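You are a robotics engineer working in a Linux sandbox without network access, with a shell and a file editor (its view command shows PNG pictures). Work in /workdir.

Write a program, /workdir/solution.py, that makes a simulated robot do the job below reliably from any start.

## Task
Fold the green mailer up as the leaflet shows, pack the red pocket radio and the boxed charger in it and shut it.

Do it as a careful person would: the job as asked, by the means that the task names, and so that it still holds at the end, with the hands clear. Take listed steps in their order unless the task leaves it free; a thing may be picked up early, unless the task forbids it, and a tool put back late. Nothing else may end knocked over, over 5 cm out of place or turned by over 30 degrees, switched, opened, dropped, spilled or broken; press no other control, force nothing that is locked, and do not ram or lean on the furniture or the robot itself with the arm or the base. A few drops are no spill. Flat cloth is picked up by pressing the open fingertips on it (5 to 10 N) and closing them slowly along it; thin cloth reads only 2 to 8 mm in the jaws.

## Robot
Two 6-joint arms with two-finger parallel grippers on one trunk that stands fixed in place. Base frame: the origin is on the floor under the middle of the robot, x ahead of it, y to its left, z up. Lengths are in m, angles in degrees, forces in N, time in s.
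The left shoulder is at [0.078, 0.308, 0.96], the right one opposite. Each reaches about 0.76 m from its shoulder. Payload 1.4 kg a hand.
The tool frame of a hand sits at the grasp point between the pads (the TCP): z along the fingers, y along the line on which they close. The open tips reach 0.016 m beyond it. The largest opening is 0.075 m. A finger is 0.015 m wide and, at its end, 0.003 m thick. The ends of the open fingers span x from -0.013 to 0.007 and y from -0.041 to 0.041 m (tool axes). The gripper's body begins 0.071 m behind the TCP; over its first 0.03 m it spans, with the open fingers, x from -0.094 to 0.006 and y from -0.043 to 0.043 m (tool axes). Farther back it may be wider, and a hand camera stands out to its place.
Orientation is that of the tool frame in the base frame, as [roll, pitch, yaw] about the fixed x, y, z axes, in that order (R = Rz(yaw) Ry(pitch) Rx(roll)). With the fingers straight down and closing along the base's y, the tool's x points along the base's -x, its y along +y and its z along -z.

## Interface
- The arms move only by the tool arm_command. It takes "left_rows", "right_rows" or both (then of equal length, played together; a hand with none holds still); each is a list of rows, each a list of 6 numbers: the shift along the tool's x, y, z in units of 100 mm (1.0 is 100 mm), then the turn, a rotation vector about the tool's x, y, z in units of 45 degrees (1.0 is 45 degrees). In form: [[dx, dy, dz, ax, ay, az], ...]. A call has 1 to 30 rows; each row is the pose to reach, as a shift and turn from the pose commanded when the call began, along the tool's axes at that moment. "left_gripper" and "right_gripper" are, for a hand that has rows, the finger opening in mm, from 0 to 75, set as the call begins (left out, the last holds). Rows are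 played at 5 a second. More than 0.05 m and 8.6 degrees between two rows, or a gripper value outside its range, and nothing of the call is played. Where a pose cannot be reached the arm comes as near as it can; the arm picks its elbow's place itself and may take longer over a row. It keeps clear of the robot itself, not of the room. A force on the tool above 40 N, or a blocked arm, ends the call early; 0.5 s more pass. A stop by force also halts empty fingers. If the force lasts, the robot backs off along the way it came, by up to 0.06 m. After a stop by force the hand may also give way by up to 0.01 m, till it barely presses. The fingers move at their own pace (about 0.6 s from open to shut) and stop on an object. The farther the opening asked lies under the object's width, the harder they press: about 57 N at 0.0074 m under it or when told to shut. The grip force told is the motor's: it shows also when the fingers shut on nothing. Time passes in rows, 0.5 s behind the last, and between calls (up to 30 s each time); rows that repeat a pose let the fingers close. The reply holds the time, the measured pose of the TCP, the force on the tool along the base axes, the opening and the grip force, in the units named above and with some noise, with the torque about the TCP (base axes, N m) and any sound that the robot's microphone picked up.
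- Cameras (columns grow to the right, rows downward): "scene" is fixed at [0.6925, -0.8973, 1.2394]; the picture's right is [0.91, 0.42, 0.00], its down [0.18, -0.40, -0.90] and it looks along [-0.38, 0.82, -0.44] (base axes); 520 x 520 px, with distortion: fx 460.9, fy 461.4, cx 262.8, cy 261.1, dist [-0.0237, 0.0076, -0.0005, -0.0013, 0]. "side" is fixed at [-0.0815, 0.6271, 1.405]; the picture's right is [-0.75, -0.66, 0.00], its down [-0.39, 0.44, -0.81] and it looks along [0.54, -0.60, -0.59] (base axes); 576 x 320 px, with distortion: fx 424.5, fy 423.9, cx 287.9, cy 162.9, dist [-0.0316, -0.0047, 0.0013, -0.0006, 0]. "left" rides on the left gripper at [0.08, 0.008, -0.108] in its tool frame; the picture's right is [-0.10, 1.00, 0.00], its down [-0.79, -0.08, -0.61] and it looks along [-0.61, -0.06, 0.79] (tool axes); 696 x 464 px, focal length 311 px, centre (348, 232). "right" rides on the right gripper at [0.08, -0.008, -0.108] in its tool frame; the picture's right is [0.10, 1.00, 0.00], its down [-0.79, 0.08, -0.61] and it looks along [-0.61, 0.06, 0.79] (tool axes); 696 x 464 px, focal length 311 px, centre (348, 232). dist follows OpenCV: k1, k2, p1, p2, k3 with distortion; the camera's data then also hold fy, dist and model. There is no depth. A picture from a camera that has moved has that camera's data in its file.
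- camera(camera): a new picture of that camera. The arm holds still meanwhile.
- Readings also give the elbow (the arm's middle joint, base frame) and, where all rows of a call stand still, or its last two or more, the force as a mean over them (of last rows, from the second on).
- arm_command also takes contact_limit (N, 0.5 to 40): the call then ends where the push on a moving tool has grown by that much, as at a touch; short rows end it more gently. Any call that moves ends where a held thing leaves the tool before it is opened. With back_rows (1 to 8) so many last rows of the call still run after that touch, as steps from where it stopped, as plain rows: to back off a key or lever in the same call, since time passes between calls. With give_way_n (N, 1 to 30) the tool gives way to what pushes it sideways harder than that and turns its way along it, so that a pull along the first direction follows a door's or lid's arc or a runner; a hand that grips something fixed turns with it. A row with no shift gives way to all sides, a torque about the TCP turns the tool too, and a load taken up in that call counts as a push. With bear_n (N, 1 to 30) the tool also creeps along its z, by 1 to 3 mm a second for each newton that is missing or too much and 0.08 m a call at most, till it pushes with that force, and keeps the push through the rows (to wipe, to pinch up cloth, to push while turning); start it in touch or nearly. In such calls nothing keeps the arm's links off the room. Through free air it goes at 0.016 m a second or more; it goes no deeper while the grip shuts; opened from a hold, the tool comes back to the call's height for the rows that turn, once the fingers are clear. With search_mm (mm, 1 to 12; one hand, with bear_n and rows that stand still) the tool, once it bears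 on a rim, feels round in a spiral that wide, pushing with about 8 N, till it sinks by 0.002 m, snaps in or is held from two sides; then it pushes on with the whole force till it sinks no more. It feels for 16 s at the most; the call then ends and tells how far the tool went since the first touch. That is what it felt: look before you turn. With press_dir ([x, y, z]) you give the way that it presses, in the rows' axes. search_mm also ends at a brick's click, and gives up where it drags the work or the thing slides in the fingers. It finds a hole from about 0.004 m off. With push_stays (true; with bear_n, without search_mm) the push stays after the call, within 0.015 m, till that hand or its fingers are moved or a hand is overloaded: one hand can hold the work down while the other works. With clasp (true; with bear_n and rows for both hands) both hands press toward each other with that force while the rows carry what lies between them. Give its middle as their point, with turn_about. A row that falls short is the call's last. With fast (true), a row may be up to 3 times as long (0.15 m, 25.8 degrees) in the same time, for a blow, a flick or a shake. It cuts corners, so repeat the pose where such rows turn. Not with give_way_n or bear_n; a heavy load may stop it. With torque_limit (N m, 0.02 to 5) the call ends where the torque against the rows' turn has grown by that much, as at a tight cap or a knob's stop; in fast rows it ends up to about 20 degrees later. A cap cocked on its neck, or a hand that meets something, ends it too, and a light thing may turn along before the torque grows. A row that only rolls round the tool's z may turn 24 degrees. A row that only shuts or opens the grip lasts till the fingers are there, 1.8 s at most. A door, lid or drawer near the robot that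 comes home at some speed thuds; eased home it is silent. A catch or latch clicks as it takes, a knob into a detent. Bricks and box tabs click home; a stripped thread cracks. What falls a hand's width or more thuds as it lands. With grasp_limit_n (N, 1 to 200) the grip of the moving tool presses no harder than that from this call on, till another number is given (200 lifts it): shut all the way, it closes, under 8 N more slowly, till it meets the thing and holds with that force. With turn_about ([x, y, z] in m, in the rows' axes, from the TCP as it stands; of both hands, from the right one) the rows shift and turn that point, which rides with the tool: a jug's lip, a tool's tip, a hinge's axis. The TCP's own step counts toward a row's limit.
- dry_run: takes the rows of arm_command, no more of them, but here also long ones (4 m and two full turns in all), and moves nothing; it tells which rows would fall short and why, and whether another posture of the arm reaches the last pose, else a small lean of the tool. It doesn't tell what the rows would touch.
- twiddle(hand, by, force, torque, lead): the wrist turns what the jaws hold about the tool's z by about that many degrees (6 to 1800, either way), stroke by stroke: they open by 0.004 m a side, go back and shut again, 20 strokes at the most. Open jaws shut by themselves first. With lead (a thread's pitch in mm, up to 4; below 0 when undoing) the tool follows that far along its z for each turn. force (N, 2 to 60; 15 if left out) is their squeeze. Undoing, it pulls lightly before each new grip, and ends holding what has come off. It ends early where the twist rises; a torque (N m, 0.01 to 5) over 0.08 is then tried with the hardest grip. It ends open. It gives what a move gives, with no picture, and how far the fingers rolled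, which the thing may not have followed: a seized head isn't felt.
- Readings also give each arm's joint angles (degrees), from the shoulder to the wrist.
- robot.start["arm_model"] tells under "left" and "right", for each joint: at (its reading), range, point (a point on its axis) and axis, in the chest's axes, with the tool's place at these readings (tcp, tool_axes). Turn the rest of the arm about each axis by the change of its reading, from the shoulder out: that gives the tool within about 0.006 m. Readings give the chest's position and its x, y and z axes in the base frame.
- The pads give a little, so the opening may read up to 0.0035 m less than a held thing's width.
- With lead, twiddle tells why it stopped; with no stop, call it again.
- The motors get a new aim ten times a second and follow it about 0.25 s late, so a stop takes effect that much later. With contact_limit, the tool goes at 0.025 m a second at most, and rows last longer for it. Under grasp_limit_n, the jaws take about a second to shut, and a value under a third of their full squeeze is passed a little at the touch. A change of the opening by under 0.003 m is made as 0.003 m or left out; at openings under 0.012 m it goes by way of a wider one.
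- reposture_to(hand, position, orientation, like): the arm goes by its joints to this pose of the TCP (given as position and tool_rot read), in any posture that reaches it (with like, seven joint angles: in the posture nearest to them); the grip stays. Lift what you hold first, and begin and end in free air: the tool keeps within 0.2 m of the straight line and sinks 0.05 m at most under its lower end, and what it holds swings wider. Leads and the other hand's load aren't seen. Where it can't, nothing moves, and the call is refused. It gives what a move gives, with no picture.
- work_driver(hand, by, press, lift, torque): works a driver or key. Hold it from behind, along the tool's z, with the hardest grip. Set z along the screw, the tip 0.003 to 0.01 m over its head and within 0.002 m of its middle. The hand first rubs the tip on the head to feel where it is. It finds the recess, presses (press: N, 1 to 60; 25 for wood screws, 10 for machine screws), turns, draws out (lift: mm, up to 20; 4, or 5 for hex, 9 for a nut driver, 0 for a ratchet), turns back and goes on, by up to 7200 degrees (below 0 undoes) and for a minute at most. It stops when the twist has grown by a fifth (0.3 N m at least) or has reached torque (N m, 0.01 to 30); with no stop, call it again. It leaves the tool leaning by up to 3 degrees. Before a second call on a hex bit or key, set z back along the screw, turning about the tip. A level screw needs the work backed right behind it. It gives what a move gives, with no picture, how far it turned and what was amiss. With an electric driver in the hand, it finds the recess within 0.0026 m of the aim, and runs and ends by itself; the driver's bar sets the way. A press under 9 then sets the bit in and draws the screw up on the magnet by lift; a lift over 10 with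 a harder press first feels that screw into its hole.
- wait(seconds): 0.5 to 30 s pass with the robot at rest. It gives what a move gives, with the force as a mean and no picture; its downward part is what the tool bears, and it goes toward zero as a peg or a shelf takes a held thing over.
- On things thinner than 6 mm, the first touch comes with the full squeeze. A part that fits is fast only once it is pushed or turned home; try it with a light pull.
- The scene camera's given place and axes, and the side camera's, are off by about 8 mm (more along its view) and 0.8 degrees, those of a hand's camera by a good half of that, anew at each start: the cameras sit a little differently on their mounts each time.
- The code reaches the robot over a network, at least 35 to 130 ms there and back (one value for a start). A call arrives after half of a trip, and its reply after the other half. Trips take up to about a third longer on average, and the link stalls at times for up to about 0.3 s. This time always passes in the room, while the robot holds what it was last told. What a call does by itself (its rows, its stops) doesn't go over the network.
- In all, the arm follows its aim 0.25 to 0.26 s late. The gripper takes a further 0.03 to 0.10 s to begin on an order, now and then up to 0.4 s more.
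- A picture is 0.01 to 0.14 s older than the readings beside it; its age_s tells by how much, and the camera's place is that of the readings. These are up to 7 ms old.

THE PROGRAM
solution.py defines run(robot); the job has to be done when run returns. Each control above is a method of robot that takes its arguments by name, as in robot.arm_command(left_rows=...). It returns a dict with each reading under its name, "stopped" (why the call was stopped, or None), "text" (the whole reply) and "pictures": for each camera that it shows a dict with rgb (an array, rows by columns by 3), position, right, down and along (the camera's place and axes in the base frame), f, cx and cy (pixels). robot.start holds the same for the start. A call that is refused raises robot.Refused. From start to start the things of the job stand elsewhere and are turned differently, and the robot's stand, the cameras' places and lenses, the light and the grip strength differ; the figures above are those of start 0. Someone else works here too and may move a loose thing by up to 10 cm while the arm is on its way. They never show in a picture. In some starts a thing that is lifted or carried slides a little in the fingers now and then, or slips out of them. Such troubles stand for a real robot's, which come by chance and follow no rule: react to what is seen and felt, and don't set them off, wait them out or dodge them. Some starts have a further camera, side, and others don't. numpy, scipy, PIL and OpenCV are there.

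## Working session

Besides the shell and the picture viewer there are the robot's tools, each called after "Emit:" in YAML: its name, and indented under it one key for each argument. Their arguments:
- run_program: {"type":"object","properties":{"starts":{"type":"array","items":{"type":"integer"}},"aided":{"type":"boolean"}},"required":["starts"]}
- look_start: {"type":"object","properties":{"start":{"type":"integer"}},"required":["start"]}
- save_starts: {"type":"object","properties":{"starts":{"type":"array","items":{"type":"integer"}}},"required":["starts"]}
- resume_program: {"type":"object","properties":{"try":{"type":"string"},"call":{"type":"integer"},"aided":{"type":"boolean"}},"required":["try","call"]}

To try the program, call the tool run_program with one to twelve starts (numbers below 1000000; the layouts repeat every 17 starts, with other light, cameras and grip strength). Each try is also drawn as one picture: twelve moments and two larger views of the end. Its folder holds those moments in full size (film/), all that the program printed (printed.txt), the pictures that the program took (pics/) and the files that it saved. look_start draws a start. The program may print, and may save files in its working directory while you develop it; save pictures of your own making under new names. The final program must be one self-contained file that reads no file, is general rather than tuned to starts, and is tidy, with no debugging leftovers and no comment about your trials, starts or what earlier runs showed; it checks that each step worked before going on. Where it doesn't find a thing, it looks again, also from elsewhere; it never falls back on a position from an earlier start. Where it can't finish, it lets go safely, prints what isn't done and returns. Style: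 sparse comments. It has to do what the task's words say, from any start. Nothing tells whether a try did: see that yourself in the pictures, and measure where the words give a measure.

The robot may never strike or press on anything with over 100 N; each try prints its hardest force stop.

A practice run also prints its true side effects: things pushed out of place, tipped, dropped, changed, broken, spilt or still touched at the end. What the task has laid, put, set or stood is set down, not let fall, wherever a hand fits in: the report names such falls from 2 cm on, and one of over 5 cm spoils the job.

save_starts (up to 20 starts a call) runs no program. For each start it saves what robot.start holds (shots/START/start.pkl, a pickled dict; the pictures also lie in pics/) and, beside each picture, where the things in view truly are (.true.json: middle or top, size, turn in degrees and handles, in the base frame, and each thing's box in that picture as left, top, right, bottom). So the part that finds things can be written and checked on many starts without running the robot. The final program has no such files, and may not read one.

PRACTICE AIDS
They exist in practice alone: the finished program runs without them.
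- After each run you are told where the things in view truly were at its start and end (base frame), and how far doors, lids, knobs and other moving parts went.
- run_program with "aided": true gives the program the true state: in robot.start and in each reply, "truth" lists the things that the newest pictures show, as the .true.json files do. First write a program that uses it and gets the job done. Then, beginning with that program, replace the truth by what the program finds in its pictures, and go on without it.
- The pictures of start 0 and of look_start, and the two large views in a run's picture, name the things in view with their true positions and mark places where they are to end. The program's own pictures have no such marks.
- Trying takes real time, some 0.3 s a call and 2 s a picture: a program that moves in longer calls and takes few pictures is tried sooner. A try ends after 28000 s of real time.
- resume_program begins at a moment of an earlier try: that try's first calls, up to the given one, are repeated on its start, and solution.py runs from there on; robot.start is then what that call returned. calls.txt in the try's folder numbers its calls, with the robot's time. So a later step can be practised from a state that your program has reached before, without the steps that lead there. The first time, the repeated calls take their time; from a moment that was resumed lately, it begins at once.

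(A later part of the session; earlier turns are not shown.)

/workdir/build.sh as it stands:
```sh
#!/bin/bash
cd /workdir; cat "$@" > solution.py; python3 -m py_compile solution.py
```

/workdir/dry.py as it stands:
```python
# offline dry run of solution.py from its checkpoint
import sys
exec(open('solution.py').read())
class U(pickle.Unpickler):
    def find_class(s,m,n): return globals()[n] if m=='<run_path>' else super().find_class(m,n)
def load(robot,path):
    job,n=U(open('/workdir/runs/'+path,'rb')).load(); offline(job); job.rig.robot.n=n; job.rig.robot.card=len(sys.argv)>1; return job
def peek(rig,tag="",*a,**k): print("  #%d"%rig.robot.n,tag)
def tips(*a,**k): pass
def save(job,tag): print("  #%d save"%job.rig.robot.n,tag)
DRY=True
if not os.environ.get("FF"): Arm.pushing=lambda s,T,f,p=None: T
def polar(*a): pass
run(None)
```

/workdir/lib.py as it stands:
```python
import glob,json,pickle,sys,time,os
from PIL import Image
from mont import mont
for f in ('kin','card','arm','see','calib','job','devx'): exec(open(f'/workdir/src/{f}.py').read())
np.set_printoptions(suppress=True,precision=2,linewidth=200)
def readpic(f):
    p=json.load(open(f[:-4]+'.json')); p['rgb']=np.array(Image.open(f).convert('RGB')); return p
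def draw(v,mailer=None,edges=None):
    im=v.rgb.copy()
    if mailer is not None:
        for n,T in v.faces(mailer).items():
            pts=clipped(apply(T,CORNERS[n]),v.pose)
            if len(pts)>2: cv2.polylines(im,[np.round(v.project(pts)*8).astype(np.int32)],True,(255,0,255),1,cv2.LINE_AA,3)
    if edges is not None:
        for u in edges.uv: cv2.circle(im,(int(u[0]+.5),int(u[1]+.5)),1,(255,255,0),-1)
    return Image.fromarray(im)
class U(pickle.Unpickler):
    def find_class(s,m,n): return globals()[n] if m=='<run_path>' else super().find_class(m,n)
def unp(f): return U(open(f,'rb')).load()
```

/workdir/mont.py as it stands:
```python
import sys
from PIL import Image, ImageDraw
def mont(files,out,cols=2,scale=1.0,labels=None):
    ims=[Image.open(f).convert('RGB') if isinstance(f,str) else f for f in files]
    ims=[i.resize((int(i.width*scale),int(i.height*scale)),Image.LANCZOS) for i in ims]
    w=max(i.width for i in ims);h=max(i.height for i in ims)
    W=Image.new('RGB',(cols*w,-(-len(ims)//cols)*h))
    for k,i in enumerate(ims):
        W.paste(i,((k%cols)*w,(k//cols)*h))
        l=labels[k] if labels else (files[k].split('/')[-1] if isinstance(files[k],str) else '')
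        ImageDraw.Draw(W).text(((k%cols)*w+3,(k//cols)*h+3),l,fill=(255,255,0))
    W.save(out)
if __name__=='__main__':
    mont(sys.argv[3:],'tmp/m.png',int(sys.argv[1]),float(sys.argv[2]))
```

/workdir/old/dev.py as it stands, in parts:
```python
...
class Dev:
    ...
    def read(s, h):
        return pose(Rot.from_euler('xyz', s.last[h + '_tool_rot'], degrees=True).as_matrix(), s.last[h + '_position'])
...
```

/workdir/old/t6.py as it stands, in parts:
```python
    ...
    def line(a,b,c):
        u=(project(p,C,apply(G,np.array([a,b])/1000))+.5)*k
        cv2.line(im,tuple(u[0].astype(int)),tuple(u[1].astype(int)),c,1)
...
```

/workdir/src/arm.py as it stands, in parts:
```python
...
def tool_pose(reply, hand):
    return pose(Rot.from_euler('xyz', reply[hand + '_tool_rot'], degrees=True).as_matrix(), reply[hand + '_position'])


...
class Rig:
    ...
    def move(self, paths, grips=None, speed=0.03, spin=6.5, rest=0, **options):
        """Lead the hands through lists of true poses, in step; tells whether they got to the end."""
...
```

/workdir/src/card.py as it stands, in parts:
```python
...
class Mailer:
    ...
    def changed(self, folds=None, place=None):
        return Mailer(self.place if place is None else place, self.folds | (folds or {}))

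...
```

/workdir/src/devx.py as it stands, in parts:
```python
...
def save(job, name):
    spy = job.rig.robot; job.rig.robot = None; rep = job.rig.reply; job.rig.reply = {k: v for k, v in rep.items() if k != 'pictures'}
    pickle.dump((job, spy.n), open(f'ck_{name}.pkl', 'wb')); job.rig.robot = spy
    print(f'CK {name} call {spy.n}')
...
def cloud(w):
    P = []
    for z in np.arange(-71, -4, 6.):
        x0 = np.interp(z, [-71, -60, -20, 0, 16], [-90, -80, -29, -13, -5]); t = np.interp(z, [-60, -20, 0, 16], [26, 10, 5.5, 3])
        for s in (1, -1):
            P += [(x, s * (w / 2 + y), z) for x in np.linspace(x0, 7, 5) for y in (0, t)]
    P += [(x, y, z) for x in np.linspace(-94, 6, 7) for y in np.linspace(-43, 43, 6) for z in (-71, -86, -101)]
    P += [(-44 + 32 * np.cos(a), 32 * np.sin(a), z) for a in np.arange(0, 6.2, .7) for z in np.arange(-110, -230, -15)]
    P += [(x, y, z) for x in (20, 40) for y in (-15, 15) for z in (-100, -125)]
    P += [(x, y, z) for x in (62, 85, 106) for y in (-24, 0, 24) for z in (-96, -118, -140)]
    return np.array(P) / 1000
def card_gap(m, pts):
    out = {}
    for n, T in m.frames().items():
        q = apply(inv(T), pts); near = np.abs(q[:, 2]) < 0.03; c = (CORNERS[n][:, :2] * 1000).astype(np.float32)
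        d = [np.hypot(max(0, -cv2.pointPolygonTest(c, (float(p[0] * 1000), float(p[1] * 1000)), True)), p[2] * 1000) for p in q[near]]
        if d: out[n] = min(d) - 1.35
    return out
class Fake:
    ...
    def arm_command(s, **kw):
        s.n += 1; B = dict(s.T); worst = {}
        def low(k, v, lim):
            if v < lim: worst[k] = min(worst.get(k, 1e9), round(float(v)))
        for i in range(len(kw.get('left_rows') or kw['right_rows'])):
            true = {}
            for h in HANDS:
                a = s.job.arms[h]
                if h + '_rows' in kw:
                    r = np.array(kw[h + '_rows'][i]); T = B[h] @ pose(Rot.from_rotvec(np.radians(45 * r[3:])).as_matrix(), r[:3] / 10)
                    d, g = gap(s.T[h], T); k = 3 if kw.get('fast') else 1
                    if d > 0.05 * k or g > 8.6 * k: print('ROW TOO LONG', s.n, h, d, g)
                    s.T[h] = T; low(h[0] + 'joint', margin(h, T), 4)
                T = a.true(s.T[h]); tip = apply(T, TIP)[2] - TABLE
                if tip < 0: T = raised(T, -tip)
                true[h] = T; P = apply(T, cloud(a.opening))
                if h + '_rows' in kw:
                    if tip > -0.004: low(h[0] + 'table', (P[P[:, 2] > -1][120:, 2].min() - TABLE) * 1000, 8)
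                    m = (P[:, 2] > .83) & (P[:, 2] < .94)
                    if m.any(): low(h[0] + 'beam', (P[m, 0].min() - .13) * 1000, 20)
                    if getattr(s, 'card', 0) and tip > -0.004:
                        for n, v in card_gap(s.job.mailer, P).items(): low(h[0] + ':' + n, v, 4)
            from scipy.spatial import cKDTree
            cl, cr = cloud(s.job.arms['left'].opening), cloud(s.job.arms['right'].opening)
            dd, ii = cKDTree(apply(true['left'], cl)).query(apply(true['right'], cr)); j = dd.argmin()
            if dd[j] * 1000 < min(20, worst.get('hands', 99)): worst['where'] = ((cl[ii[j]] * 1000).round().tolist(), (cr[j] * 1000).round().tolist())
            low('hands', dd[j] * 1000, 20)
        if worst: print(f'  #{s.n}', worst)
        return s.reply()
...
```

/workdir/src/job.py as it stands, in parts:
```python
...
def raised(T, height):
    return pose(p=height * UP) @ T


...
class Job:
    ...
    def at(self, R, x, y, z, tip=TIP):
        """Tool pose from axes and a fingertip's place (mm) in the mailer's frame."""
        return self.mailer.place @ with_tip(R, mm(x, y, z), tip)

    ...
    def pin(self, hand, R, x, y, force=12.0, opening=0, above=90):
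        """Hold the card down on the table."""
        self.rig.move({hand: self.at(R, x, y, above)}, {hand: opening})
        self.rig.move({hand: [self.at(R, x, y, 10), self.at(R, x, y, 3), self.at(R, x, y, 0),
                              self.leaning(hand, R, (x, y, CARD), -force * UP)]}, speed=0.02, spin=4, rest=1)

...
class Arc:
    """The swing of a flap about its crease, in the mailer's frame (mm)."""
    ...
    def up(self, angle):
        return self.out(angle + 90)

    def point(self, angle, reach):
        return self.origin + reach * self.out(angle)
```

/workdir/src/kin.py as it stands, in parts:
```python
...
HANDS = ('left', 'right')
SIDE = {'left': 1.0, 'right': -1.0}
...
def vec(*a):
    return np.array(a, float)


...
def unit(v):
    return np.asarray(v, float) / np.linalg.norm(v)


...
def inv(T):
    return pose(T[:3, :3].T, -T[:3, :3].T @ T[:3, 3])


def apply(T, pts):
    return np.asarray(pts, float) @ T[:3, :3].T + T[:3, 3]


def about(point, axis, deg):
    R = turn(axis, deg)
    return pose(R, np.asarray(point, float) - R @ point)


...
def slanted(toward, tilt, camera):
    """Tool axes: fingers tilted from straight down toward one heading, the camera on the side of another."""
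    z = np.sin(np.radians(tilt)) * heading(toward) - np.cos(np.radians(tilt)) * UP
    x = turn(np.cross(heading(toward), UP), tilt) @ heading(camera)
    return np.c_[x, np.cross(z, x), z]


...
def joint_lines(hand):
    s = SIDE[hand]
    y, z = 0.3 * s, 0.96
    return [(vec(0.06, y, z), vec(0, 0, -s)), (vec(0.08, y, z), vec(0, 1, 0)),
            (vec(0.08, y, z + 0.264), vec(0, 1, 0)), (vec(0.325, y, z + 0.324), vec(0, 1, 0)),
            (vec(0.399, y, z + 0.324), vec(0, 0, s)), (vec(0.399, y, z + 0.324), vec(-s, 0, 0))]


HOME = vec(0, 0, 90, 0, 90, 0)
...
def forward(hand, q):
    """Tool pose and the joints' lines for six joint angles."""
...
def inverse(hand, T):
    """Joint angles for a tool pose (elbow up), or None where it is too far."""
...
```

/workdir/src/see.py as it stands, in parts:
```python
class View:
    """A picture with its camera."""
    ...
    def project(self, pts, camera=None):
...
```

Emit:
resume_program:
  try: "026_start13"
  call: 121
  aided: true

```text
start 13: the program ran to its end; ended at 292 s after 43 calls; force stops 1, the hardest at 49 N; side effects: order box right side is still touched; picture: runs/029_start13/film.png
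truly, at the start (base frame, m): green mailer middle [0.395, -0.043, 0.741], turned 150.0 degrees; red pocket radio middle [0.375, -0.462, 0.749], turned -123.0 degrees; green mailer inside top [0.393, -0.046, 0.743], turned 150.0 degrees; boxed charger middle [0.438, 0.331, 0.748], turned -108.0 degrees; green mailer right front ear middle [0.338, 0.082, 0.741], turned to -0.0 degrees (shut 90.0, open 0.0); green mailer right wall top middle [0.261, 0.035, 0.741], turned to -0.0 degrees (shut 90.0, open 0.0); green mailer right outer wall middle [0.289, 0.019, 0.741], turned to -0.0 degrees (shut 90.0, open 0.0); green mailer right inner wall middle [0.234, 0.051, 0.741], turned to -0.0 degrees (shut 90.0, open 0.0); green mailer front wall middle [0.436, 0.026, 0.741], turned to 0.0 degrees (shut 90.0, open 0.0); green mailer right back ear middle [0.258, -0.054, 0.741], turned to 0.0 degrees (shut 90.0, open 0.0); green mailer lid middle [0.314, -0.18, 0.741], turned to -0.0 degrees (shut 90.0, open 0.0); green mailer back wall middle [0.354, -0.112, 0.741], turned to -0.0 degrees (shut 90.0, open 0.0); green mailer right lid wing middle [0.225, -0.129, 0.741], turned to 0.0 degrees (shut 90.0, open 0.0); green mailer tuck flap middle [0.276, -0.245, 0.741], turned to -0.0 degrees (shut 90.0, open 0.0); green mailer left lid wing middle [0.403, -0.233, 0.741], turned to 0.0 degrees (shut 90.0, open 0.0); green mailer left back ear middle [0.452, -0.168, 0.741], turned to 0.0 degrees (shut 90.0, open 0.0)
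truly, at the end (base frame, m): green mailer middle [0.374, -0.033, 0.741], turned -91.0 degrees; red pocket radio middle [0.375, -0.462, 0.749], turned -123.0 degrees; green mailer inside top [0.378, -0.033, 0.743], turned -91.0 degrees; boxed charger middle [0.438, 0.331, 0.748], turned -108.0 degrees; green mailer right outer wall middle [0.371, -0.156, 0.741], turned to -0.0 degrees (shut 90.0, open 0.0); green mailer right wall top middle [0.37, -0.188, 0.742], turned to 0.5 degrees (shut 90.0, open 0.0); green mailer right front ear middle [0.311, -0.144, 0.768], turned to -0.8 degrees (shut 90.0, open 0.0); green mailer right inner wall middle [0.369, -0.219, 0.742], turned to -0.0 degrees (shut 90.0, open 0.0); green mailer left outer wall middle [0.377, 0.089, 0.742], turned to 0.0 degrees (shut 90.0, open 0.0); green mailer front wall middle [0.314, -0.032, 0.769], turned to 72.6 degrees (shut 90.0, open 0.0); green mailer right back ear middle [0.415, -0.127, 0.776], turned to 82.6 degrees (shut 90.0, open 0.0); green mailer left front ear middle [0.317, 0.081, 0.768], turned to -0.8 degrees (shut 90.0, open 0.0); green mailer back wall middle [0.438, -0.035, 0.768], turned to 63.9 degrees (shut 90.0, open 0.0); green mailer left back ear middle [0.443, 0.077, 0.765], turned to -8.4 degrees (shut 90.0, open 0.0); green mailer left wall top middle [0.378, 0.122, 0.742], turned to 0.0 degrees (shut 90.0, open 0.0); green mailer left inner wall middle [0.379, 0.153, 0.742], turned to -0.0 degrees (shut 90.0, open 0.0)
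truly, parts that move: green mailer right front ear turns from 90 (shut) to 0 (open) degrees: -0 at the start, -9.8 to -0 on the way, -0.8 at the end; green mailer right wall top turns from 90 (shut) to 0 (open) degrees: -0 at the start, -0 to 0.5 on the way, 0.5 at the end; green mailer right outer wall turns from 90 (shut) to 0 (open) degrees: -0 at the start, -0 to 0.3 on the way, -0 at the end; green mailer right inner wall turns from 90 (shut) to 0 (open) degrees: -0 at the start, -0 to -0 on the way, -0 at the end; green mailer front wall turns from 90 (shut) to 0 (open) degrees: 0 at the start, 0 to 139.6 on the way, 72.6 at the end; green mailer right back ear turns from 90 (shut) to 0 (open) degrees: 0 at the start, -8.4 to 159.1 on the way, 82.6 at the end; green mailer lid turns from 90 (shut) to 0 (open) degrees: -0 at the start, -0.5 to 0.1 on the way, -0.5 at the end; green mailer back wall turns from 90 (shut) to 0 (open) degrees: -0 at the start, -0 to 83 on the way, 63.9 at the end
  #124 SEEN [381.3   3.1] 177.4 n 211 true ([0.382, 0.001], 177.0) back=83(83.0) front=21(18.2)
  #129 r40 a79 l [ 43.3 -59.   41. ] lag [-6.  13.2 15.4] F [ 0.2 -3.8 -2. ] w 0
  #130 (90, 48, 57, 5.5) M[0.378, -0.005, 0.741] y-179.0 t0 fw=70 bw=80 lbe=-8 rbe=-8
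  #131 r33 a132 l [ 37.5 -29.8  25.7] lag [2.  9.7 2.7] F [ 0.1 -5.9  1.7] w 0
  #132 (135, 46, 55, 5.5) M[0.378, -0.005, 0.741] y-179.0 t0 fw=119 bw=80 lbe=-8 rbe=-8
  #133 r36 a149 l [ 37.4 -20.9  20. ] lag [ 14.3  -0.  -30.1] F [ 1.4 -9.8 11.6] w 0
  #134 (150, 46, 55, 16) M[0.378, -0.006, 0.741] y-179.0 t0 fw=140 bw=80 rfe=-10 lbe=-8 lfe=-10 rbe=-8
  #139 SEEN [379.5  -3.5] -178.8 n 221 true ([0.378, -0.006], -179.0) back=80(79.9) front=74(73.2)
CK walls call 139
  #142 grasp r [ 50.2 -56.9  25.3] lag [-0.2 -2.4  2.9] F [0.7 1.  0.2] w 3
  #147 SEEN [373.5 -31.6] -90.6 n 241 true ([0.373, -0.033], -91.0) back=76(79.9) front=213(72.6)
CK B call 147
  #152 right back ear 35 M[0.373, -0.033, 0.741] y-91.0 t0 rbe=40 fw=73 lfe=-1 bw=83 lbe=-8 rfe=-1
  #154 right back ear 90 M[0.373, -0.033, 0.741] y-91.0 t0 rbe=90 rfe=-1 fw=73 lfe=-1 bw=82 lbe=-8
  #156 right back ear 165 M[0.373, -0.033, 0.741] y-91.0 t0 rbe=159 bw=64 fw=73 lfe=-1 lbe=-8 rfe=-1
  #158 off M[0.373, -0.033, 0.741] y-91.0 t0 fw=73 lfe=-1 bw=64 lbe=-8 rbe=83 rfe=-1
  #161 right front ear 35 M[0.373, -0.033, 0.741] y-91.0 t0 rfe=-1 fw=73 rbe=83 lfe=-1 bw=64 lbe=-8
  #162 STOP stopped in row 2 (right hand): the force on the tool passed its limit at 49 N (the readings are from
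  #164 ABORT M[0.374, -0.033, 0.741] y-91.0 t0 rfe=-1 fw=73 rbe=83 lfe=-1 bw=64 lbe=-8
```

View /workdir/runs/029_start13/film.png

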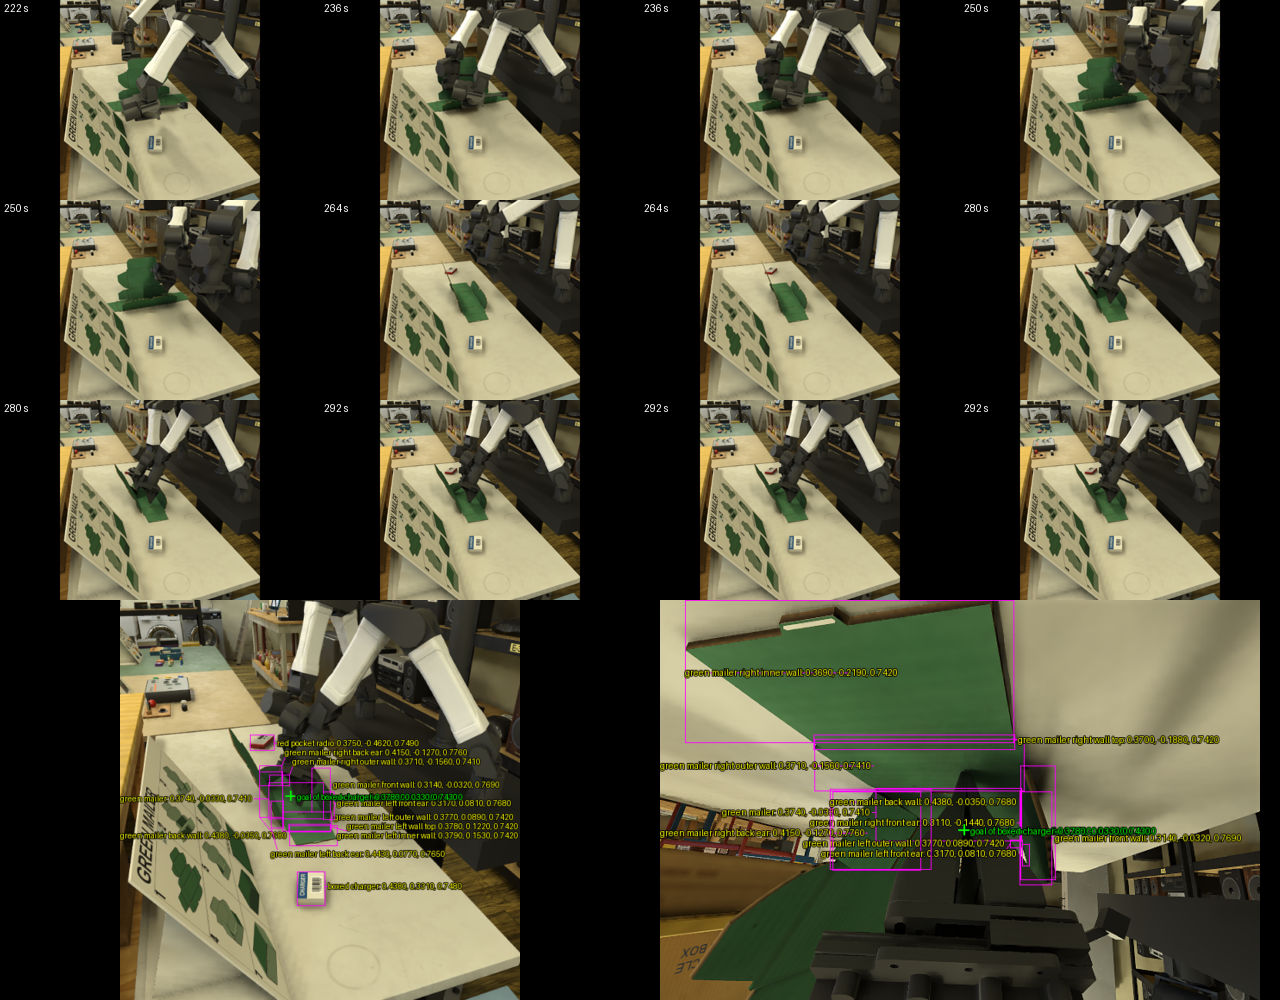

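```bash
cd /workdir; ls runs/029_start13/pics | grep png | tr '\n' ' '; python3 mont.py 3 0.6 $(ls runs/029_start13/pics/*.png | tail -8 | head -6)
```

```text
156_left.png 158_left.png 159_right.png 166_left.png 168_left.png 170_left.png 174_left.png 175_right.png 184_left.png 185_right.png 190_left.png 192_left.png 195_left.png 197_left.png 200_left.png 203_scene.png 
```

View /workdir/tmp/m.png

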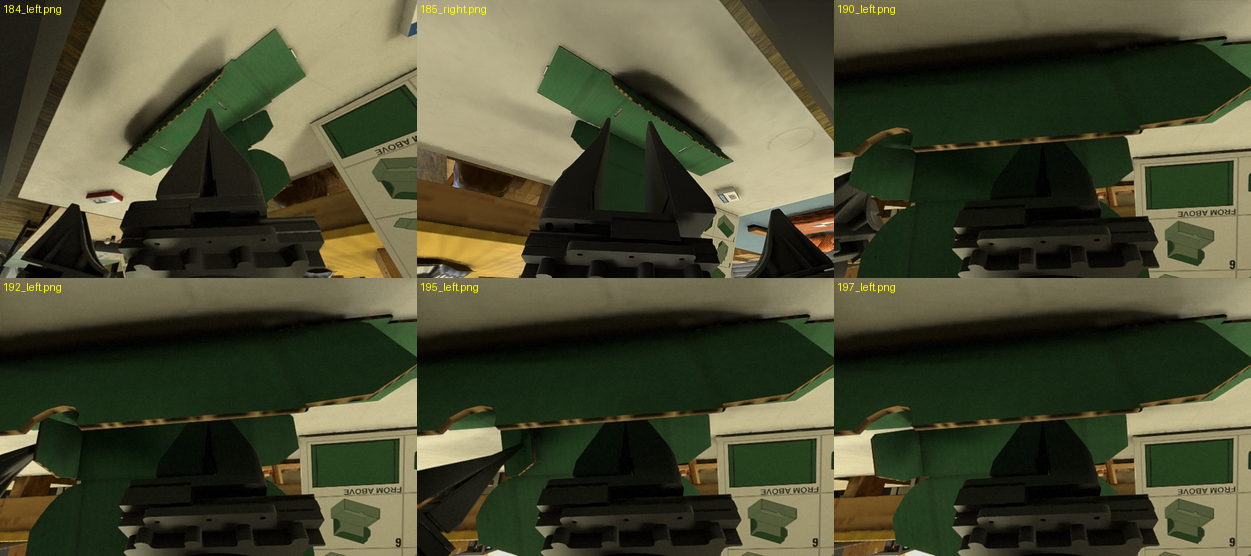

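```bash
cd /workdir; cat > src/x5.py <<'E'
def run(robot):
    job = load(robot, '029_start13/ck_B.pkl'); rig = job.rig
    job.mailer = job.mailer.changed({'back': 80, 'front': 73})
    job.pin('left', slanted(90, 20, 270), -55, 0, 18, above=100)
    R = slanted(90, 12, 270); arc = Arc(50, -51.4, -90)
    P = lambda a, side: job.at(R, *(arc.point(a, 45) + side * 8 * arc.up(a)))
    rig.move({'right': [raised(P(100, 1), 0.07), P(100, 1)]}, {'right': 0})
    for a in (66, 58, 50, 40):
        rig.move({'right': P(a, 1)}, speed=0.008, rest=2); polar(job, 'right', arc); peek(rig, 'push', 'left')
        rig.move({'right': P(95, 1)}, speed=0.015, rest=1); peek(rig, 'free', 'left')
    R = slanted(90, 25, 270)
    rig.move({'right': [raised(P(95, 1), 0.05), raised(P(35, -1), 0.07), P(35, -1)]})
    for a in (85, 105, 125):
        rig.move({'right': [P(a - 30, -1), P(a, -1)]}, speed=0.008, rest=2); polar(job, 'right', arc); peek(rig, 'push', 'left')
        rig.move({'right': [P(a - 30, -1), P(40, -1)]}, speed=0.015, rest=1); peek(rig, 'free', 'left')
E
./build.sh src/{kin,card,arm,see,calib,job,devx,x5}.py; FF=1 python3 dry.py | grep '{'
```

```text
  #159 {'rbeam': -13}
  #160 {'rbeam': -5}
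  #161 {'rbeam': -11}
  #162 {'rbeam': -3}
  #163 {'rbeam': -11}
  #164 {'rbeam': -3}
  #165 {'rbeam': -11}
```

Emit:
resume_program:
  try: "029_start13"
  call: 147
  aided: true

```text
start 13: the program ran to its end; ended at 272 s after 5 calls; force stops 0; side effects: order box is still touched; picture: runs/030_start13/film.png
truly, at the start (base frame, m): green mailer middle [0.395, -0.043, 0.741], turned 150.0 degrees; red pocket radio middle [0.375, -0.462, 0.749], turned -123.0 degrees; green mailer inside top [0.393, -0.046, 0.743], turned 150.0 degrees; boxed charger middle [0.438, 0.331, 0.748], turned -108.0 degrees; green mailer right front ear middle [0.338, 0.082, 0.741], turned to -0.0 degrees (shut 90.0, open 0.0); green mailer right wall top middle [0.261, 0.035, 0.741], turned to -0.0 degrees (shut 90.0, open 0.0); green mailer right outer wall middle [0.289, 0.019, 0.741], turned to -0.0 degrees (shut 90.0, open 0.0); green mailer right inner wall middle [0.234, 0.051, 0.741], turned to -0.0 degrees (shut 90.0, open 0.0); green mailer front wall middle [0.436, 0.026, 0.741], turned to 0.0 degrees (shut 90.0, open 0.0); green mailer right back ear middle [0.258, -0.054, 0.741], turned to 0.0 degrees (shut 90.0, open 0.0); green mailer lid middle [0.314, -0.18, 0.741], turned to -0.0 degrees (shut 90.0, open 0.0); green mailer back wall middle [0.354, -0.112, 0.741], turned to -0.0 degrees (shut 90.0, open 0.0); green mailer right lid wing middle [0.225, -0.129, 0.741], turned to 0.0 degrees (shut 90.0, open 0.0); green mailer tuck flap middle [0.276, -0.245, 0.741], turned to -0.0 degrees (shut 90.0, open 0.0); green mailer left lid wing middle [0.403, -0.233, 0.741], turned to 0.0 degrees (shut 90.0, open 0.0); green mailer left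 back ear middle [0.452, -0.168, 0.741], turned to 0.0 degrees (shut 90.0, open 0.0)
truly, at the end (base frame, m): green mailer middle [0.373, -0.033, 0.741], turned -91.0 degrees; red pocket radio middle [0.375, -0.462, 0.749], turned -123.0 degrees; green mailer inside top [0.377, -0.033, 0.743], turned -91.0 degrees; boxed charger middle [0.438, 0.331, 0.748], turned -108.0 degrees; green mailer left outer wall middle [0.375, 0.09, 0.742], turned to 0.1 degrees (shut 90.0, open 0.0); green mailer front wall middle [0.312, -0.031, 0.769], turned to 72.6 degrees (shut 90.0, open 0.0); green mailer left front ear middle [0.315, 0.081, 0.768], turned to -0.8 degrees (shut 90.0, open 0.0); green mailer back wall middle [0.432, -0.034, 0.77], turned to 74.1 degrees (shut 90.0, open 0.0); green mailer left back ear middle [0.437, 0.078, 0.767], turned to -8.4 degrees (shut 90.0, open 0.0); green mailer left wall top middle [0.376, 0.122, 0.742], turned to 0.0 degrees (shut 90.0, open 0.0); green mailer right front ear middle [0.31, -0.144, 0.768], turned to -0.8 degrees (shut 90.0, open 0.0); green mailer left lid wing middle [0.456, 0.069, 0.846], turned to 0.1 degrees (shut 90.0, open 0.0); green mailer left inner wall middle [0.377, 0.154, 0.742], turned to -0.0 degrees (shut 90.0, open 0.0); green mailer lid middle [0.454, -0.034, 0.845], turned to -0.5 degrees (shut 90.0, open 0.0); green mailer right lid wing middle [0.452, -0.137, 0.846], turned to 0.1 degrees (shut 90.0, open 0.0); green mailer right outer wall middle [0.37, -0.155, 0.742], turned to 0.0 degrees (shut 90.0, open 0.0)
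truly, parts that move: green mailer right front ear turns from 90 (shut) to 0 (open) degrees: -0 at the start, -9.8 to -0 on the way, -0.8 at the end; green mailer right wall top turns from 90 (shut) to 0 (open) degrees: -0 at the start, -0 to -0 on the way, 0 at the end; green mailer right outer wall turns from 90 (shut) to 0 (open) degrees: -0 at the start, -0 to 0.3 on the way, 0 at the end; green mailer right inner wall turns from 90 (shut) to 0 (open) degrees: -0 at the start, -0 to -0 on the way, 0 at the end; green mailer front wall turns from 90 (shut) to 0 (open) degrees: 0 at the start, 0 to 139.6 on the way, 72.6 at the end; green mailer right back ear turns from 90 (shut) to 0 (open) degrees: 0 at the start, -8.4 to 0 on the way, -8.4 at the end; green mailer lid turns from 90 (shut) to 0 (open) degrees: -0 at the start, -0.5 to 0.1 on the way, -0.5 at the end; green mailer back wall turns from 90 (shut) to 0 (open) degrees: -0 at the start, -0 to 83 on the way, 74.1 at the end
  #150 right hand out of reach, approached as far as the arm can: row 6 (row 6: the arm would meet the other arm; short by 0.018 m and 0.0 degrees)
  #152 ABORT M[0.373, -0.033, 0.741] y-91.0 t0 fw=73 lfe=-1 bw=74 lbe=-8 rfe=-1
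```

```bash
cd /workdir; python3 - <<'E'
from lib import *
ims=[]
for s in (13,3,7,10):
    st=pickle.load(open(f'shots/{s}/start.pkl','rb'))
    v=View(st['pictures']['scene'],'scene')
    for h in HANDS:
        T=tool_pose(st,h); q=inverse(h,T); _,L=forward(h,q)
        c=v.project(L[4][0]); 
        if not(60<c[0]<460 and 20<c[1]<460): continue
        k=4; x0,y0=int(c[0])-75,max(0,int(c[1])-60)
        im=cv2.resize(v.rgb[y0:y0+150,max(0,x0):max(0,x0)+150],None,fx=k,fy=k,interpolation=cv2.INTER_CUBIC); im=np.clip(255*(im/255.)**0.6,0,255).astype(np.uint8)
        f=lambda p:tuple(int(a) for a in (v.project(p)-(max(0,x0),y0)+.5)*k)
        for j in (3,4,5):
            p,a=L[j]; cv2.line(im,f(p-0.05*a),f(p+0.05*a),[(255,0,0),(0,255,0),(0,128,255)][j-3],1); cv2.circle(im,f(p+0.05*a),3,(255,255,0))
        ims.append(im)
print(len(ims))
Image.fromarray(np.hstack([i for i in ims if i.shape==(600,600,3)][:3])).save('tmp/m.png')
E
```

```text
7
```

View /workdir/tmp/m.png

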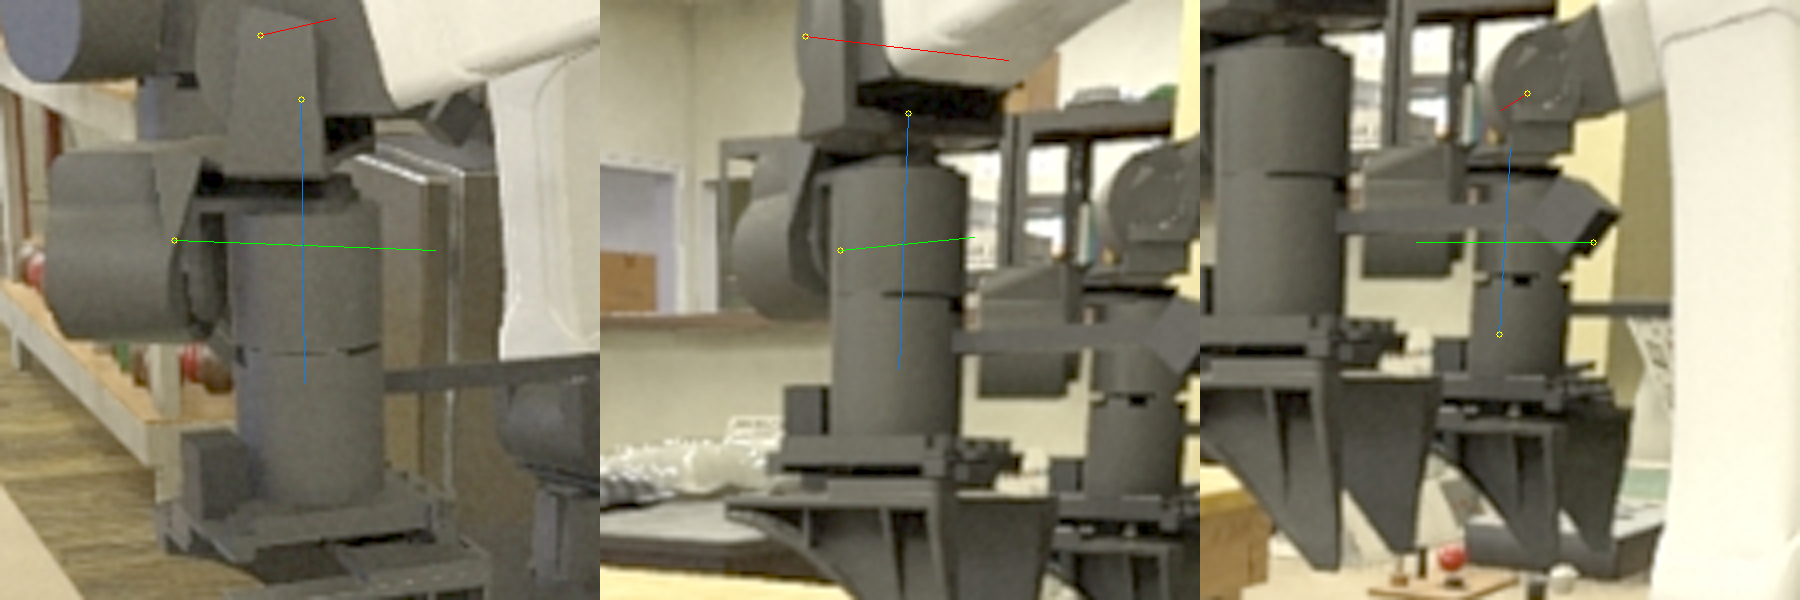

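```bash
cd /workdir; python3 - <<'E'
s=open('src/devx.py').read()
s=s.replace("def card_gap(", '''def _cyl(c, a, r, t0, t1):
    a = vec(*a); u = unit(np.cross(a, (0.3, 0.5, 0.8))); v = np.cross(a, u)
    return [vec(*c) + t * a + k * r * (np.cos(b) * u + np.sin(b) * v) for t in np.linspace(t0, t1, max(2, int((t1 - t0) / 14))) for b in np.arange(0, 6.2, .45) for k in ((1, .5) if t in (t0, t1) else (1,))]
L4 = np.array(_cyl((399, 0, 324), (0, 0, 1), 33, 30, 88) + _cyl((325, 0, 324), (0, 1, 0), 34, -38, 38) + _cyl((365, 0, 324), (0, 1, 0), 22, -38, 38)) / 1000
L3 = np.array(_cyl((325, 0, 324), unit((-245, 0, -60)), 32, 20, 250)) / 1000
def body(h, T, w):
    """points of the hand and wrist, for a commanded or true tool pose"""
    q = inverse(h, T); P = [apply(T, cloud(w))]
    if q is not None:
        F = np.eye(4); o = vec(0, 0.3 * SIDE[h], 0.96)
        for j, ((p, a), d) in enumerate(zip(joint_lines(h)[:4], q - HOME)):
            F = F @ about(p, a, d)
            if j == 2: P.append(apply(F, L3 + o))
        P.append(apply(F, L4 + o))
    return np.vstack(P)
def card_gap(''')
s=s.replace("for z in np.arange(-110, -230, -15)]","for z in np.arange(-110, -200, -15)]")
old=s[s.index("            from scipy.spatial import cKDTree"):s.index("        if worst: print")]
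new='''            from scipy.spatial import cKDTree
            cl, cr = (body(h, s.T[h], s.job.arms[h].opening) for h in HANDS)
            dd, ii = cKDTree(cl).query(cr); j = dd.argmin()
            if dd[j] * 1000 < min(20, worst.get('hands', 99)): worst['where'] = (i, (apply(inv(s.T['left']), cl[ii[j]]) * 1000).round().tolist(), (apply(inv(s.T['right']), cr[j]) * 1000).round().tolist())
            low('hands', dd[j] * 1000, 20)
'''
s=s.replace(old,new)
s=s.replace("                    m = (P[:, 2] > .83) & (P[:, 2] < .94)\n                    if m.any(): low(h[0] + 'beam', (P[m, 0].min() - .13) * 1000, 20)","                    Q = body(h, s.T[h], a.opening); m = (Q[:, 2] > .83) & (Q[:, 2] < .94)\n                    if m.any(): low(h[0] + 'beam', (Q[m, 0].min() - .13) * 1000, 20)")
s=s.replace("true[h] = T; P = apply(T, cloud(a.opening))","true[h] = T; P = body(h, T, a.opening)")
open('src/devx.py','w').write(s)
E
cat > t6.py <<'E'
import re
from lib import *
from scipy.spatial import cKDTree
S=pickle.load(open('tmp/S.pkl','rb'))
out=[];free=[]
for R,Ls,first in S:
    if first==3: continue
    L=Ls[min(first,30)-3]; A,B=body('left',L,0),body('right',R,0); dd,ii=cKDTree(A).query(B); j=dd.argmin()
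    (out if first<=30 else free).append((dd[j]*1000,apply(inv(L),A[ii[j]])*1000,apply(inv(R),B[j])*1000))
out.sort(key=lambda o:o[0]); print([round(o[0]) for o in out]); print(sorted(round(o[0]) for o in free))
for o in out[-10:]: print(round(o[0]),o[1].round(),o[2].round())
d=unp('runs/028_start13/probe.pkl'); r=[]
for h,R,Ls,t in d[200:]:
    m=re.search(h+r' hand would fall short: row ([\d, ]+)\(row \d+: ([^;]*);',t)
    if m:
        first=min([int(x) for x in m.group(1).replace(',',' ').split() if int(x)>2],default=3)
        if first>3:
            Q=body(h,Ls[first-3],0); k=(Q[:,2]>.83)&(Q[:,2]<.94); r.append(round((Q[k,0].min()-.13)*1000))
print(sorted(r))
E
python3 t6.py
```

```text
[2, 2, 2, 2, 2, 3, 3, 3, 3, 3, 3, 3, 4, 4, 4, 4, 4, 4, 4, 4, 4, 5, 5, 5, 6, 6, 6, 6, 6, 6, 6, 6, 6, 7, 7, 7, 7, 7, 7, 7, 7, 7, 8, 9, 9, 12]
[1, 1, 1, 1, 1, 1, 1, 1, 2, 2, 2, 2, 2, 2, 2, 2, 2, 2, 2, 2, 2, 2, 2, 2, 3, 3, 3, 3, 3, 3, 3, 3, 3, 3, 3, 3, 3, 3, 3, 3, 3, 3, 4, 4, 4, 4, 4, 4, 4, 4, 4, 4, 4, 4, 4, 4, 4, 4, 4, 4, 4, 4, 5, 5, 5, 5, 5, 5, 5, 5, 5, 5, 5, 5, 5, 5, 5, 5, 5, 5, 5, 5, 5, 6, 6, 6, 6, 6, 6, 6, 6, 6, 6, 6, 6, 6, 6, 7, 7, 7, 7, 7, 7, 7, 7, 7, 7, 7, 7, 7, 8, 8, 8, 8, 8, 9, 9, 9, 22, 22, 23, 34, 76]
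7 [-108.   61. -135.] [ -50.   38. -194.]
7 [ -94.  -30. -178.] [ -86.   81. -143.]
7 [ -87.   77. -199.] [ -82.   82. -141.]
7 [-94. -43. -71.] [ -71.  -84. -152.]
7 [ -57.  -93. -168.] [ -42.   90. -193.]
7 [-94.  43. -86.] [-102.  -71. -186.]
8 [ -99.   69. -134.] [-125.   46. -180.]
9 [  6. -43. -86.] [-61. -43. -71.]
9 [-79. -26. -59.] [ -11.   43. -101.]
12 [ -42.  -55. -192.] [-128.  -35. -142.]
[-6, -6, -3, 0, 0, 0, 0, 3, 3, 3, 3, 6, 6, 9, 15, 15, 18, 20, 21, 21, 21, 30, 33, 48, 63]
```

```bash
cd /workdir; sed -i "s/job.pin('left', slanted(90, 20, 270), -55, 0/job.pin('left', slanted(70, 30, 250), -60, 0/; s/R = slanted(90, 12, 270); arc = Arc(50/R = slanted(120, 15, 310); arc = Arc(70/; s/R = slanted(90, 25, 270)/R = slanted(140, 25, 330)/" src/x5.py; ./build.sh src/{kin,card,arm,see,calib,job,devx,x5}.py; FF=1 python3 dry.py card| grep '{'
```

```text
  #150 {'where': (6, [-116.0, -59.0, -153.0], [-77.0, 43.0, -71.0]), 'hands': 16}
  #151 {'where': (3, [-115.0, -62.0, -168.0], [-94.0, 43.0, -71.0]), 'hands': 7}
  #152 {'where': (0, [-116.0, -59.0, -153.0], [-77.0, 43.0, -71.0]), 'hands': 11}
  #153 {'where': (2, [-116.0, -59.0, -153.0], [-94.0, 43.0, -71.0]), 'hands': 6}
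  #154 {'where': (0, [-116.0, -59.0, -153.0], [-94.0, 43.0, -71.0]), 'hands': 9}
  #155 {'where': (2, [-116.0, -59.0, -153.0], [-94.0, 43.0, -71.0]), 'hands': 5}
  #156 {'r:front': 3, 'where': (0, [-116.0, -59.0, -153.0], [-94.0, 43.0, -71.0]), 'hands': 3}
  #157 {'where': (2, [-116.0, -59.0, -153.0], [-94.0, 43.0, -71.0]), 'hands': 3, 'r:front': 2}
  #158 {'r:front': 2, 'where': (0, [-115.0, -62.0, -168.0], [-94.0, 43.0, -86.0]), 'hands': 3}
  #159 {'where': (0, [-115.0, -62.0, -168.0], [-77.0, 43.0, -71.0]), 'hands': 14}
  #160 {'r:front': 3}
  #162 {'r:front': 3}
  #163 {'r:front': 4}
  #164 {'r:front': -1, 'where': (8, [-115.0, -62.0, -168.0], [-94.0, 43.0, -71.0]), 'hands': 11}
  #165 {'r:front': 1}
```

```bash
cd /workdir; sed -i "s/slanted(70, 30, 250), -60, 0/slanted(30, 40, 240), -50, 10/; s/R = slanted(120, 15, 310)/R = slanted(160, 25, 330)/; s/R = slanted(140, 25, 330)/R = slanted(150, 30, 340)/" src/x5.py; ./build.sh src/{kin,card,arm,see,calib,job,devx,x5}.py; FF=1 python3 dry.py card| grep '{'
```

```text
  #149 {'l:left wing': -1}
  #153 {'r:front': 2}
  #155 {'r:front': 0, 'r:right front ear': 4}
  #156 {'r:front': 0}
  #157 {'r:front': -1, 'r:right front ear': 2}
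  #158 {'r:front': 0, 'r:right front ear': 3}
  #160 {'r:front': 1}
  #162 {'r:front': 1}
  #163 {'r:front': 3}
  #164 {'r:front': 1}
  #165 {'r:front': -1, 'r:right front ear': 2}
```

```bash
cd /workdir; sed -i "s/slanted(30, 40, 240), -50, 10/slanted(50, 40, 250), -50, -10/" src/x5.py; ./build.sh src/{kin,card,arm,see,calib,job,devx,x5}.py; FF=1 python3 dry.py card| grep '{' | grep -v "r:front"
```

```text
(no output)
```

Emit:
resume_program:
  try: "029_start13"
  call: 147
  aided: true

```text
start 13: the program ran to its end; ended at 300 s after 32 calls; force stops 0; side effects: order box is still touched; picture: runs/031_start13/film.png
truly, at the start (base frame, m): green mailer middle [0.395, -0.043, 0.741], turned 150.0 degrees; red pocket radio middle [0.375, -0.462, 0.749], turned -123.0 degrees; green mailer inside top [0.393, -0.046, 0.743], turned 150.0 degrees; boxed charger middle [0.438, 0.331, 0.748], turned -108.0 degrees; green mailer right front ear middle [0.338, 0.082, 0.741], turned to -0.0 degrees (shut 90.0, open 0.0); green mailer right wall top middle [0.261, 0.035, 0.741], turned to -0.0 degrees (shut 90.0, open 0.0); green mailer right outer wall middle [0.289, 0.019, 0.741], turned to -0.0 degrees (shut 90.0, open 0.0); green mailer right inner wall middle [0.234, 0.051, 0.741], turned to -0.0 degrees (shut 90.0, open 0.0); green mailer front wall middle [0.436, 0.026, 0.741], turned to 0.0 degrees (shut 90.0, open 0.0); green mailer right back ear middle [0.258, -0.054, 0.741], turned to 0.0 degrees (shut 90.0, open 0.0); green mailer lid middle [0.314, -0.18, 0.741], turned to -0.0 degrees (shut 90.0, open 0.0); green mailer back wall middle [0.354, -0.112, 0.741], turned to -0.0 degrees (shut 90.0, open 0.0); green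 mailer right lid wing middle [0.225, -0.129, 0.741], turned to 0.0 degrees (shut 90.0, open 0.0); green mailer tuck flap middle [0.276, -0.245, 0.741], turned to -0.0 degrees (shut 90.0, open 0.0); green mailer left lid wing middle [0.403, -0.233, 0.741], turned to 0.0 degrees (shut 90.0, open 0.0); green mailer left back ear middle [0.452, -0.168, 0.741], turned to 0.0 degrees (shut 90.0, open 0.0)
truly, at the end (base frame, m): green mailer middle [0.375, -0.034, 0.741], turned -91.0 degrees; red pocket radio middle [0.375, -0.462, 0.749], turned -123.0 degrees; green mailer inside top [0.379, -0.034, 0.743], turned -91.0 degrees; boxed charger middle [0.438, 0.331, 0.748], turned -108.0 degrees; green mailer right front ear middle [0.313, -0.145, 0.768], turned to -0.7 degrees (shut 90.0, open 0.0); green mailer left front ear middle [0.318, 0.079, 0.768], turned to -0.7 degrees (shut 90.0, open 0.0); green mailer left outer wall middle [0.377, 0.088, 0.742], turned to 0.0 degrees (shut 90.0, open 0.0); green mailer front wall middle [0.315, -0.033, 0.769], turned to 73.2 degrees (shut 90.0, open 0.0); green mailer back wall middle [0.434, -0.036, 0.77], turned to 74.1 degrees (shut 90.0, open 0.0); green mailer left back ear middle [0.439, 0.076, 0.767], turned to -8.4 degrees (shut 90.0, open 0.0); green mailer left wall top middle [0.378, 0.12, 0.742], turned to 0.0 degrees (shut 90.0, open 0.0); green mailer right outer wall middle [0.372, -0.157, 0.742], turned to 0.0 degrees (shut 90.0, open 0.0); green mailer right wall top middle [0.371, -0.189, 0.742], turned to 0.0 degrees (shut 90.0, open 0.0); green mailer left inner wall middle [0.379, 0.152, 0.742], turned to -0.0 degrees (shut 90.0, open 0.0); green mailer left lid wing middle [0.458, 0.067, 0.846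], turned to 0.1 degrees (shut 90.0, open 0.0); green mailer lid middle [0.456, -0.036, 0.845], turned to -0.5 degrees (shut 90.0, open 0.0)
truly, parts that move: green mailer right front ear turns from 90 (shut) to 0 (open) degrees: -0 at the start, -0.8 to -0 on the way, -0.7 at the end; green mailer right wall top turns from 90 (shut) to 0 (open) degrees: -0 at the start, -0 to -0 on the way, 0 at the end; green mailer right outer wall turns from 90 (shut) to 0 (open) degrees: -0 at the start, -0 to -0 on the way, 0 at the end; green mailer right inner wall turns from 90 (shut) to 0 (open) degrees: -0 at the start, -0 to -0 on the way, -0 at the end; green mailer front wall turns from 90 (shut) to 0 (open) degrees: 0 at the start, 0 to 81.5 on the way, 73.2 at the end; green mailer right back ear turns from 90 (shut) to 0 (open) degrees: 0 at the start, -8.4 to 0 on the way, -8.4 at the end; green mailer lid turns from 90 (shut) to 0 (open) degrees: -0 at the start, -0.5 to -0 on the way, -0.5 at the end; green mailer back wall turns from 90 (shut) to 0 (open) degrees: -0 at the start, -0 to 74.1 on the way, 74.1 at the end
  #151 r47 a78 r [ 70.7 -61.5  46.8] lag [-0.6 -1.  -1.1] F [-1.   2.6 -0.9] w 0
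  #152 push M[0.374, -0.034, 0.741] y-91.0 t0 rfe=-1 lfe=-1 fw=68 bw=74 lbe=-8 rbe=-8
  #154 free M[0.374, -0.034, 0.741] y-91.0 t0 rfe=-1 lfe=-1 fw=68 bw=74 lbe=-8 rbe=-8
  #155 r46 a72 r [ 69.9 -65.3  44.9] lag [ 0.1 -3.2 -1.2] F [-0.3  2.3 -1. ] w 0
  #156 push M[0.374, -0.034, 0.741] y-91.0 t0 rfe=-1 lfe=-1 fw=63 bw=74 lbe=-8 rbe=-8
  #158 free M[0.374, -0.034, 0.741] y-91.0 t0 rfe=-1 lfe=-1 fw=63 bw=74 lbe=-8 rbe=-8
  #159 r45 a67 r [ 70.9 -69.1  43.3] lag [-0.9 -5.2 -2.3] F [-0.7  2.5 -0.6] w 0
  #160 push M[0.374, -0.034, 0.741] y-91.0 t0 rfe=-1 lfe=-1 fw=58 bw=74 lbe=-8 rbe=-8
  #162 free M[0.374, -0.034, 0.741] y-91.0 t0 rfe=-1 lfe=-1 fw=58 bw=74 lbe=-8 rbe=-8
  #163 r44 a60 r [ 70.  -73.2  39.1] lag [-0.  -7.6 -2.7] F [-0.8  2.9 -0.7] w 0
  #164 push M[0.374, -0.034, 0.741] y-91.0 t0 rfe=-1 lfe=-1 fw=50 bw=74 lbe=-8
  #166 free M[0.374, -0.034, 0.741] y-91.0 t0 rfe=-1 lfe=-1 fw=57 bw=74 lbe=-8 rbe=-8
  #168 r46 a68 r [ 72.  -68.7  44.4] lag [-2.   5.3  1.1] F [ 1.2 -3.   0.9] w 0
  #169 push M[0.375, -0.034, 0.741] y-91.0 t0 rfe=-1 lfe=-1 fw=77 bw=74 lbe=-8
  #171 free M[0.375, -0.034, 0.741] y-91.0 t0 rfe=-1 lfe=-1 fw=73 bw=74 lbe=-8
  #172 r45 a73 r [ 71.  -64.9  44.5] lag [-0.9 17.4  2.3] F [ 1.2 -5.4  3.1] w 0
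  #173 push M[0.375, -0.034, 0.741] y-91.0 t0 rfe=-1 lfe=-1 fw=81 bw=74 lbe=-8 rbe=-8
  #175 free M[0.375, -0.034, 0.741] y-91.0 t0 rfe=-1 lfe=-1 fw=73 bw=74 lbe=-8
  #176 r44 a70 r [ 71.6 -66.6  42.2] lag [-1.6 34.4  0.6] F [ 4.  -9.3 11.1] w 0
  #177 push M[0.375, -0.034, 0.741] y-91.0 t0 rfe=-1 lfe=-1 fw=82 bw=74 lbe=-8 rbe=-8
  #179 free M[0.375, -0.034, 0.741] y-91.0 t0 rfe=-1 lfe=-1 fw=73 bw=74 lbe=-8
```

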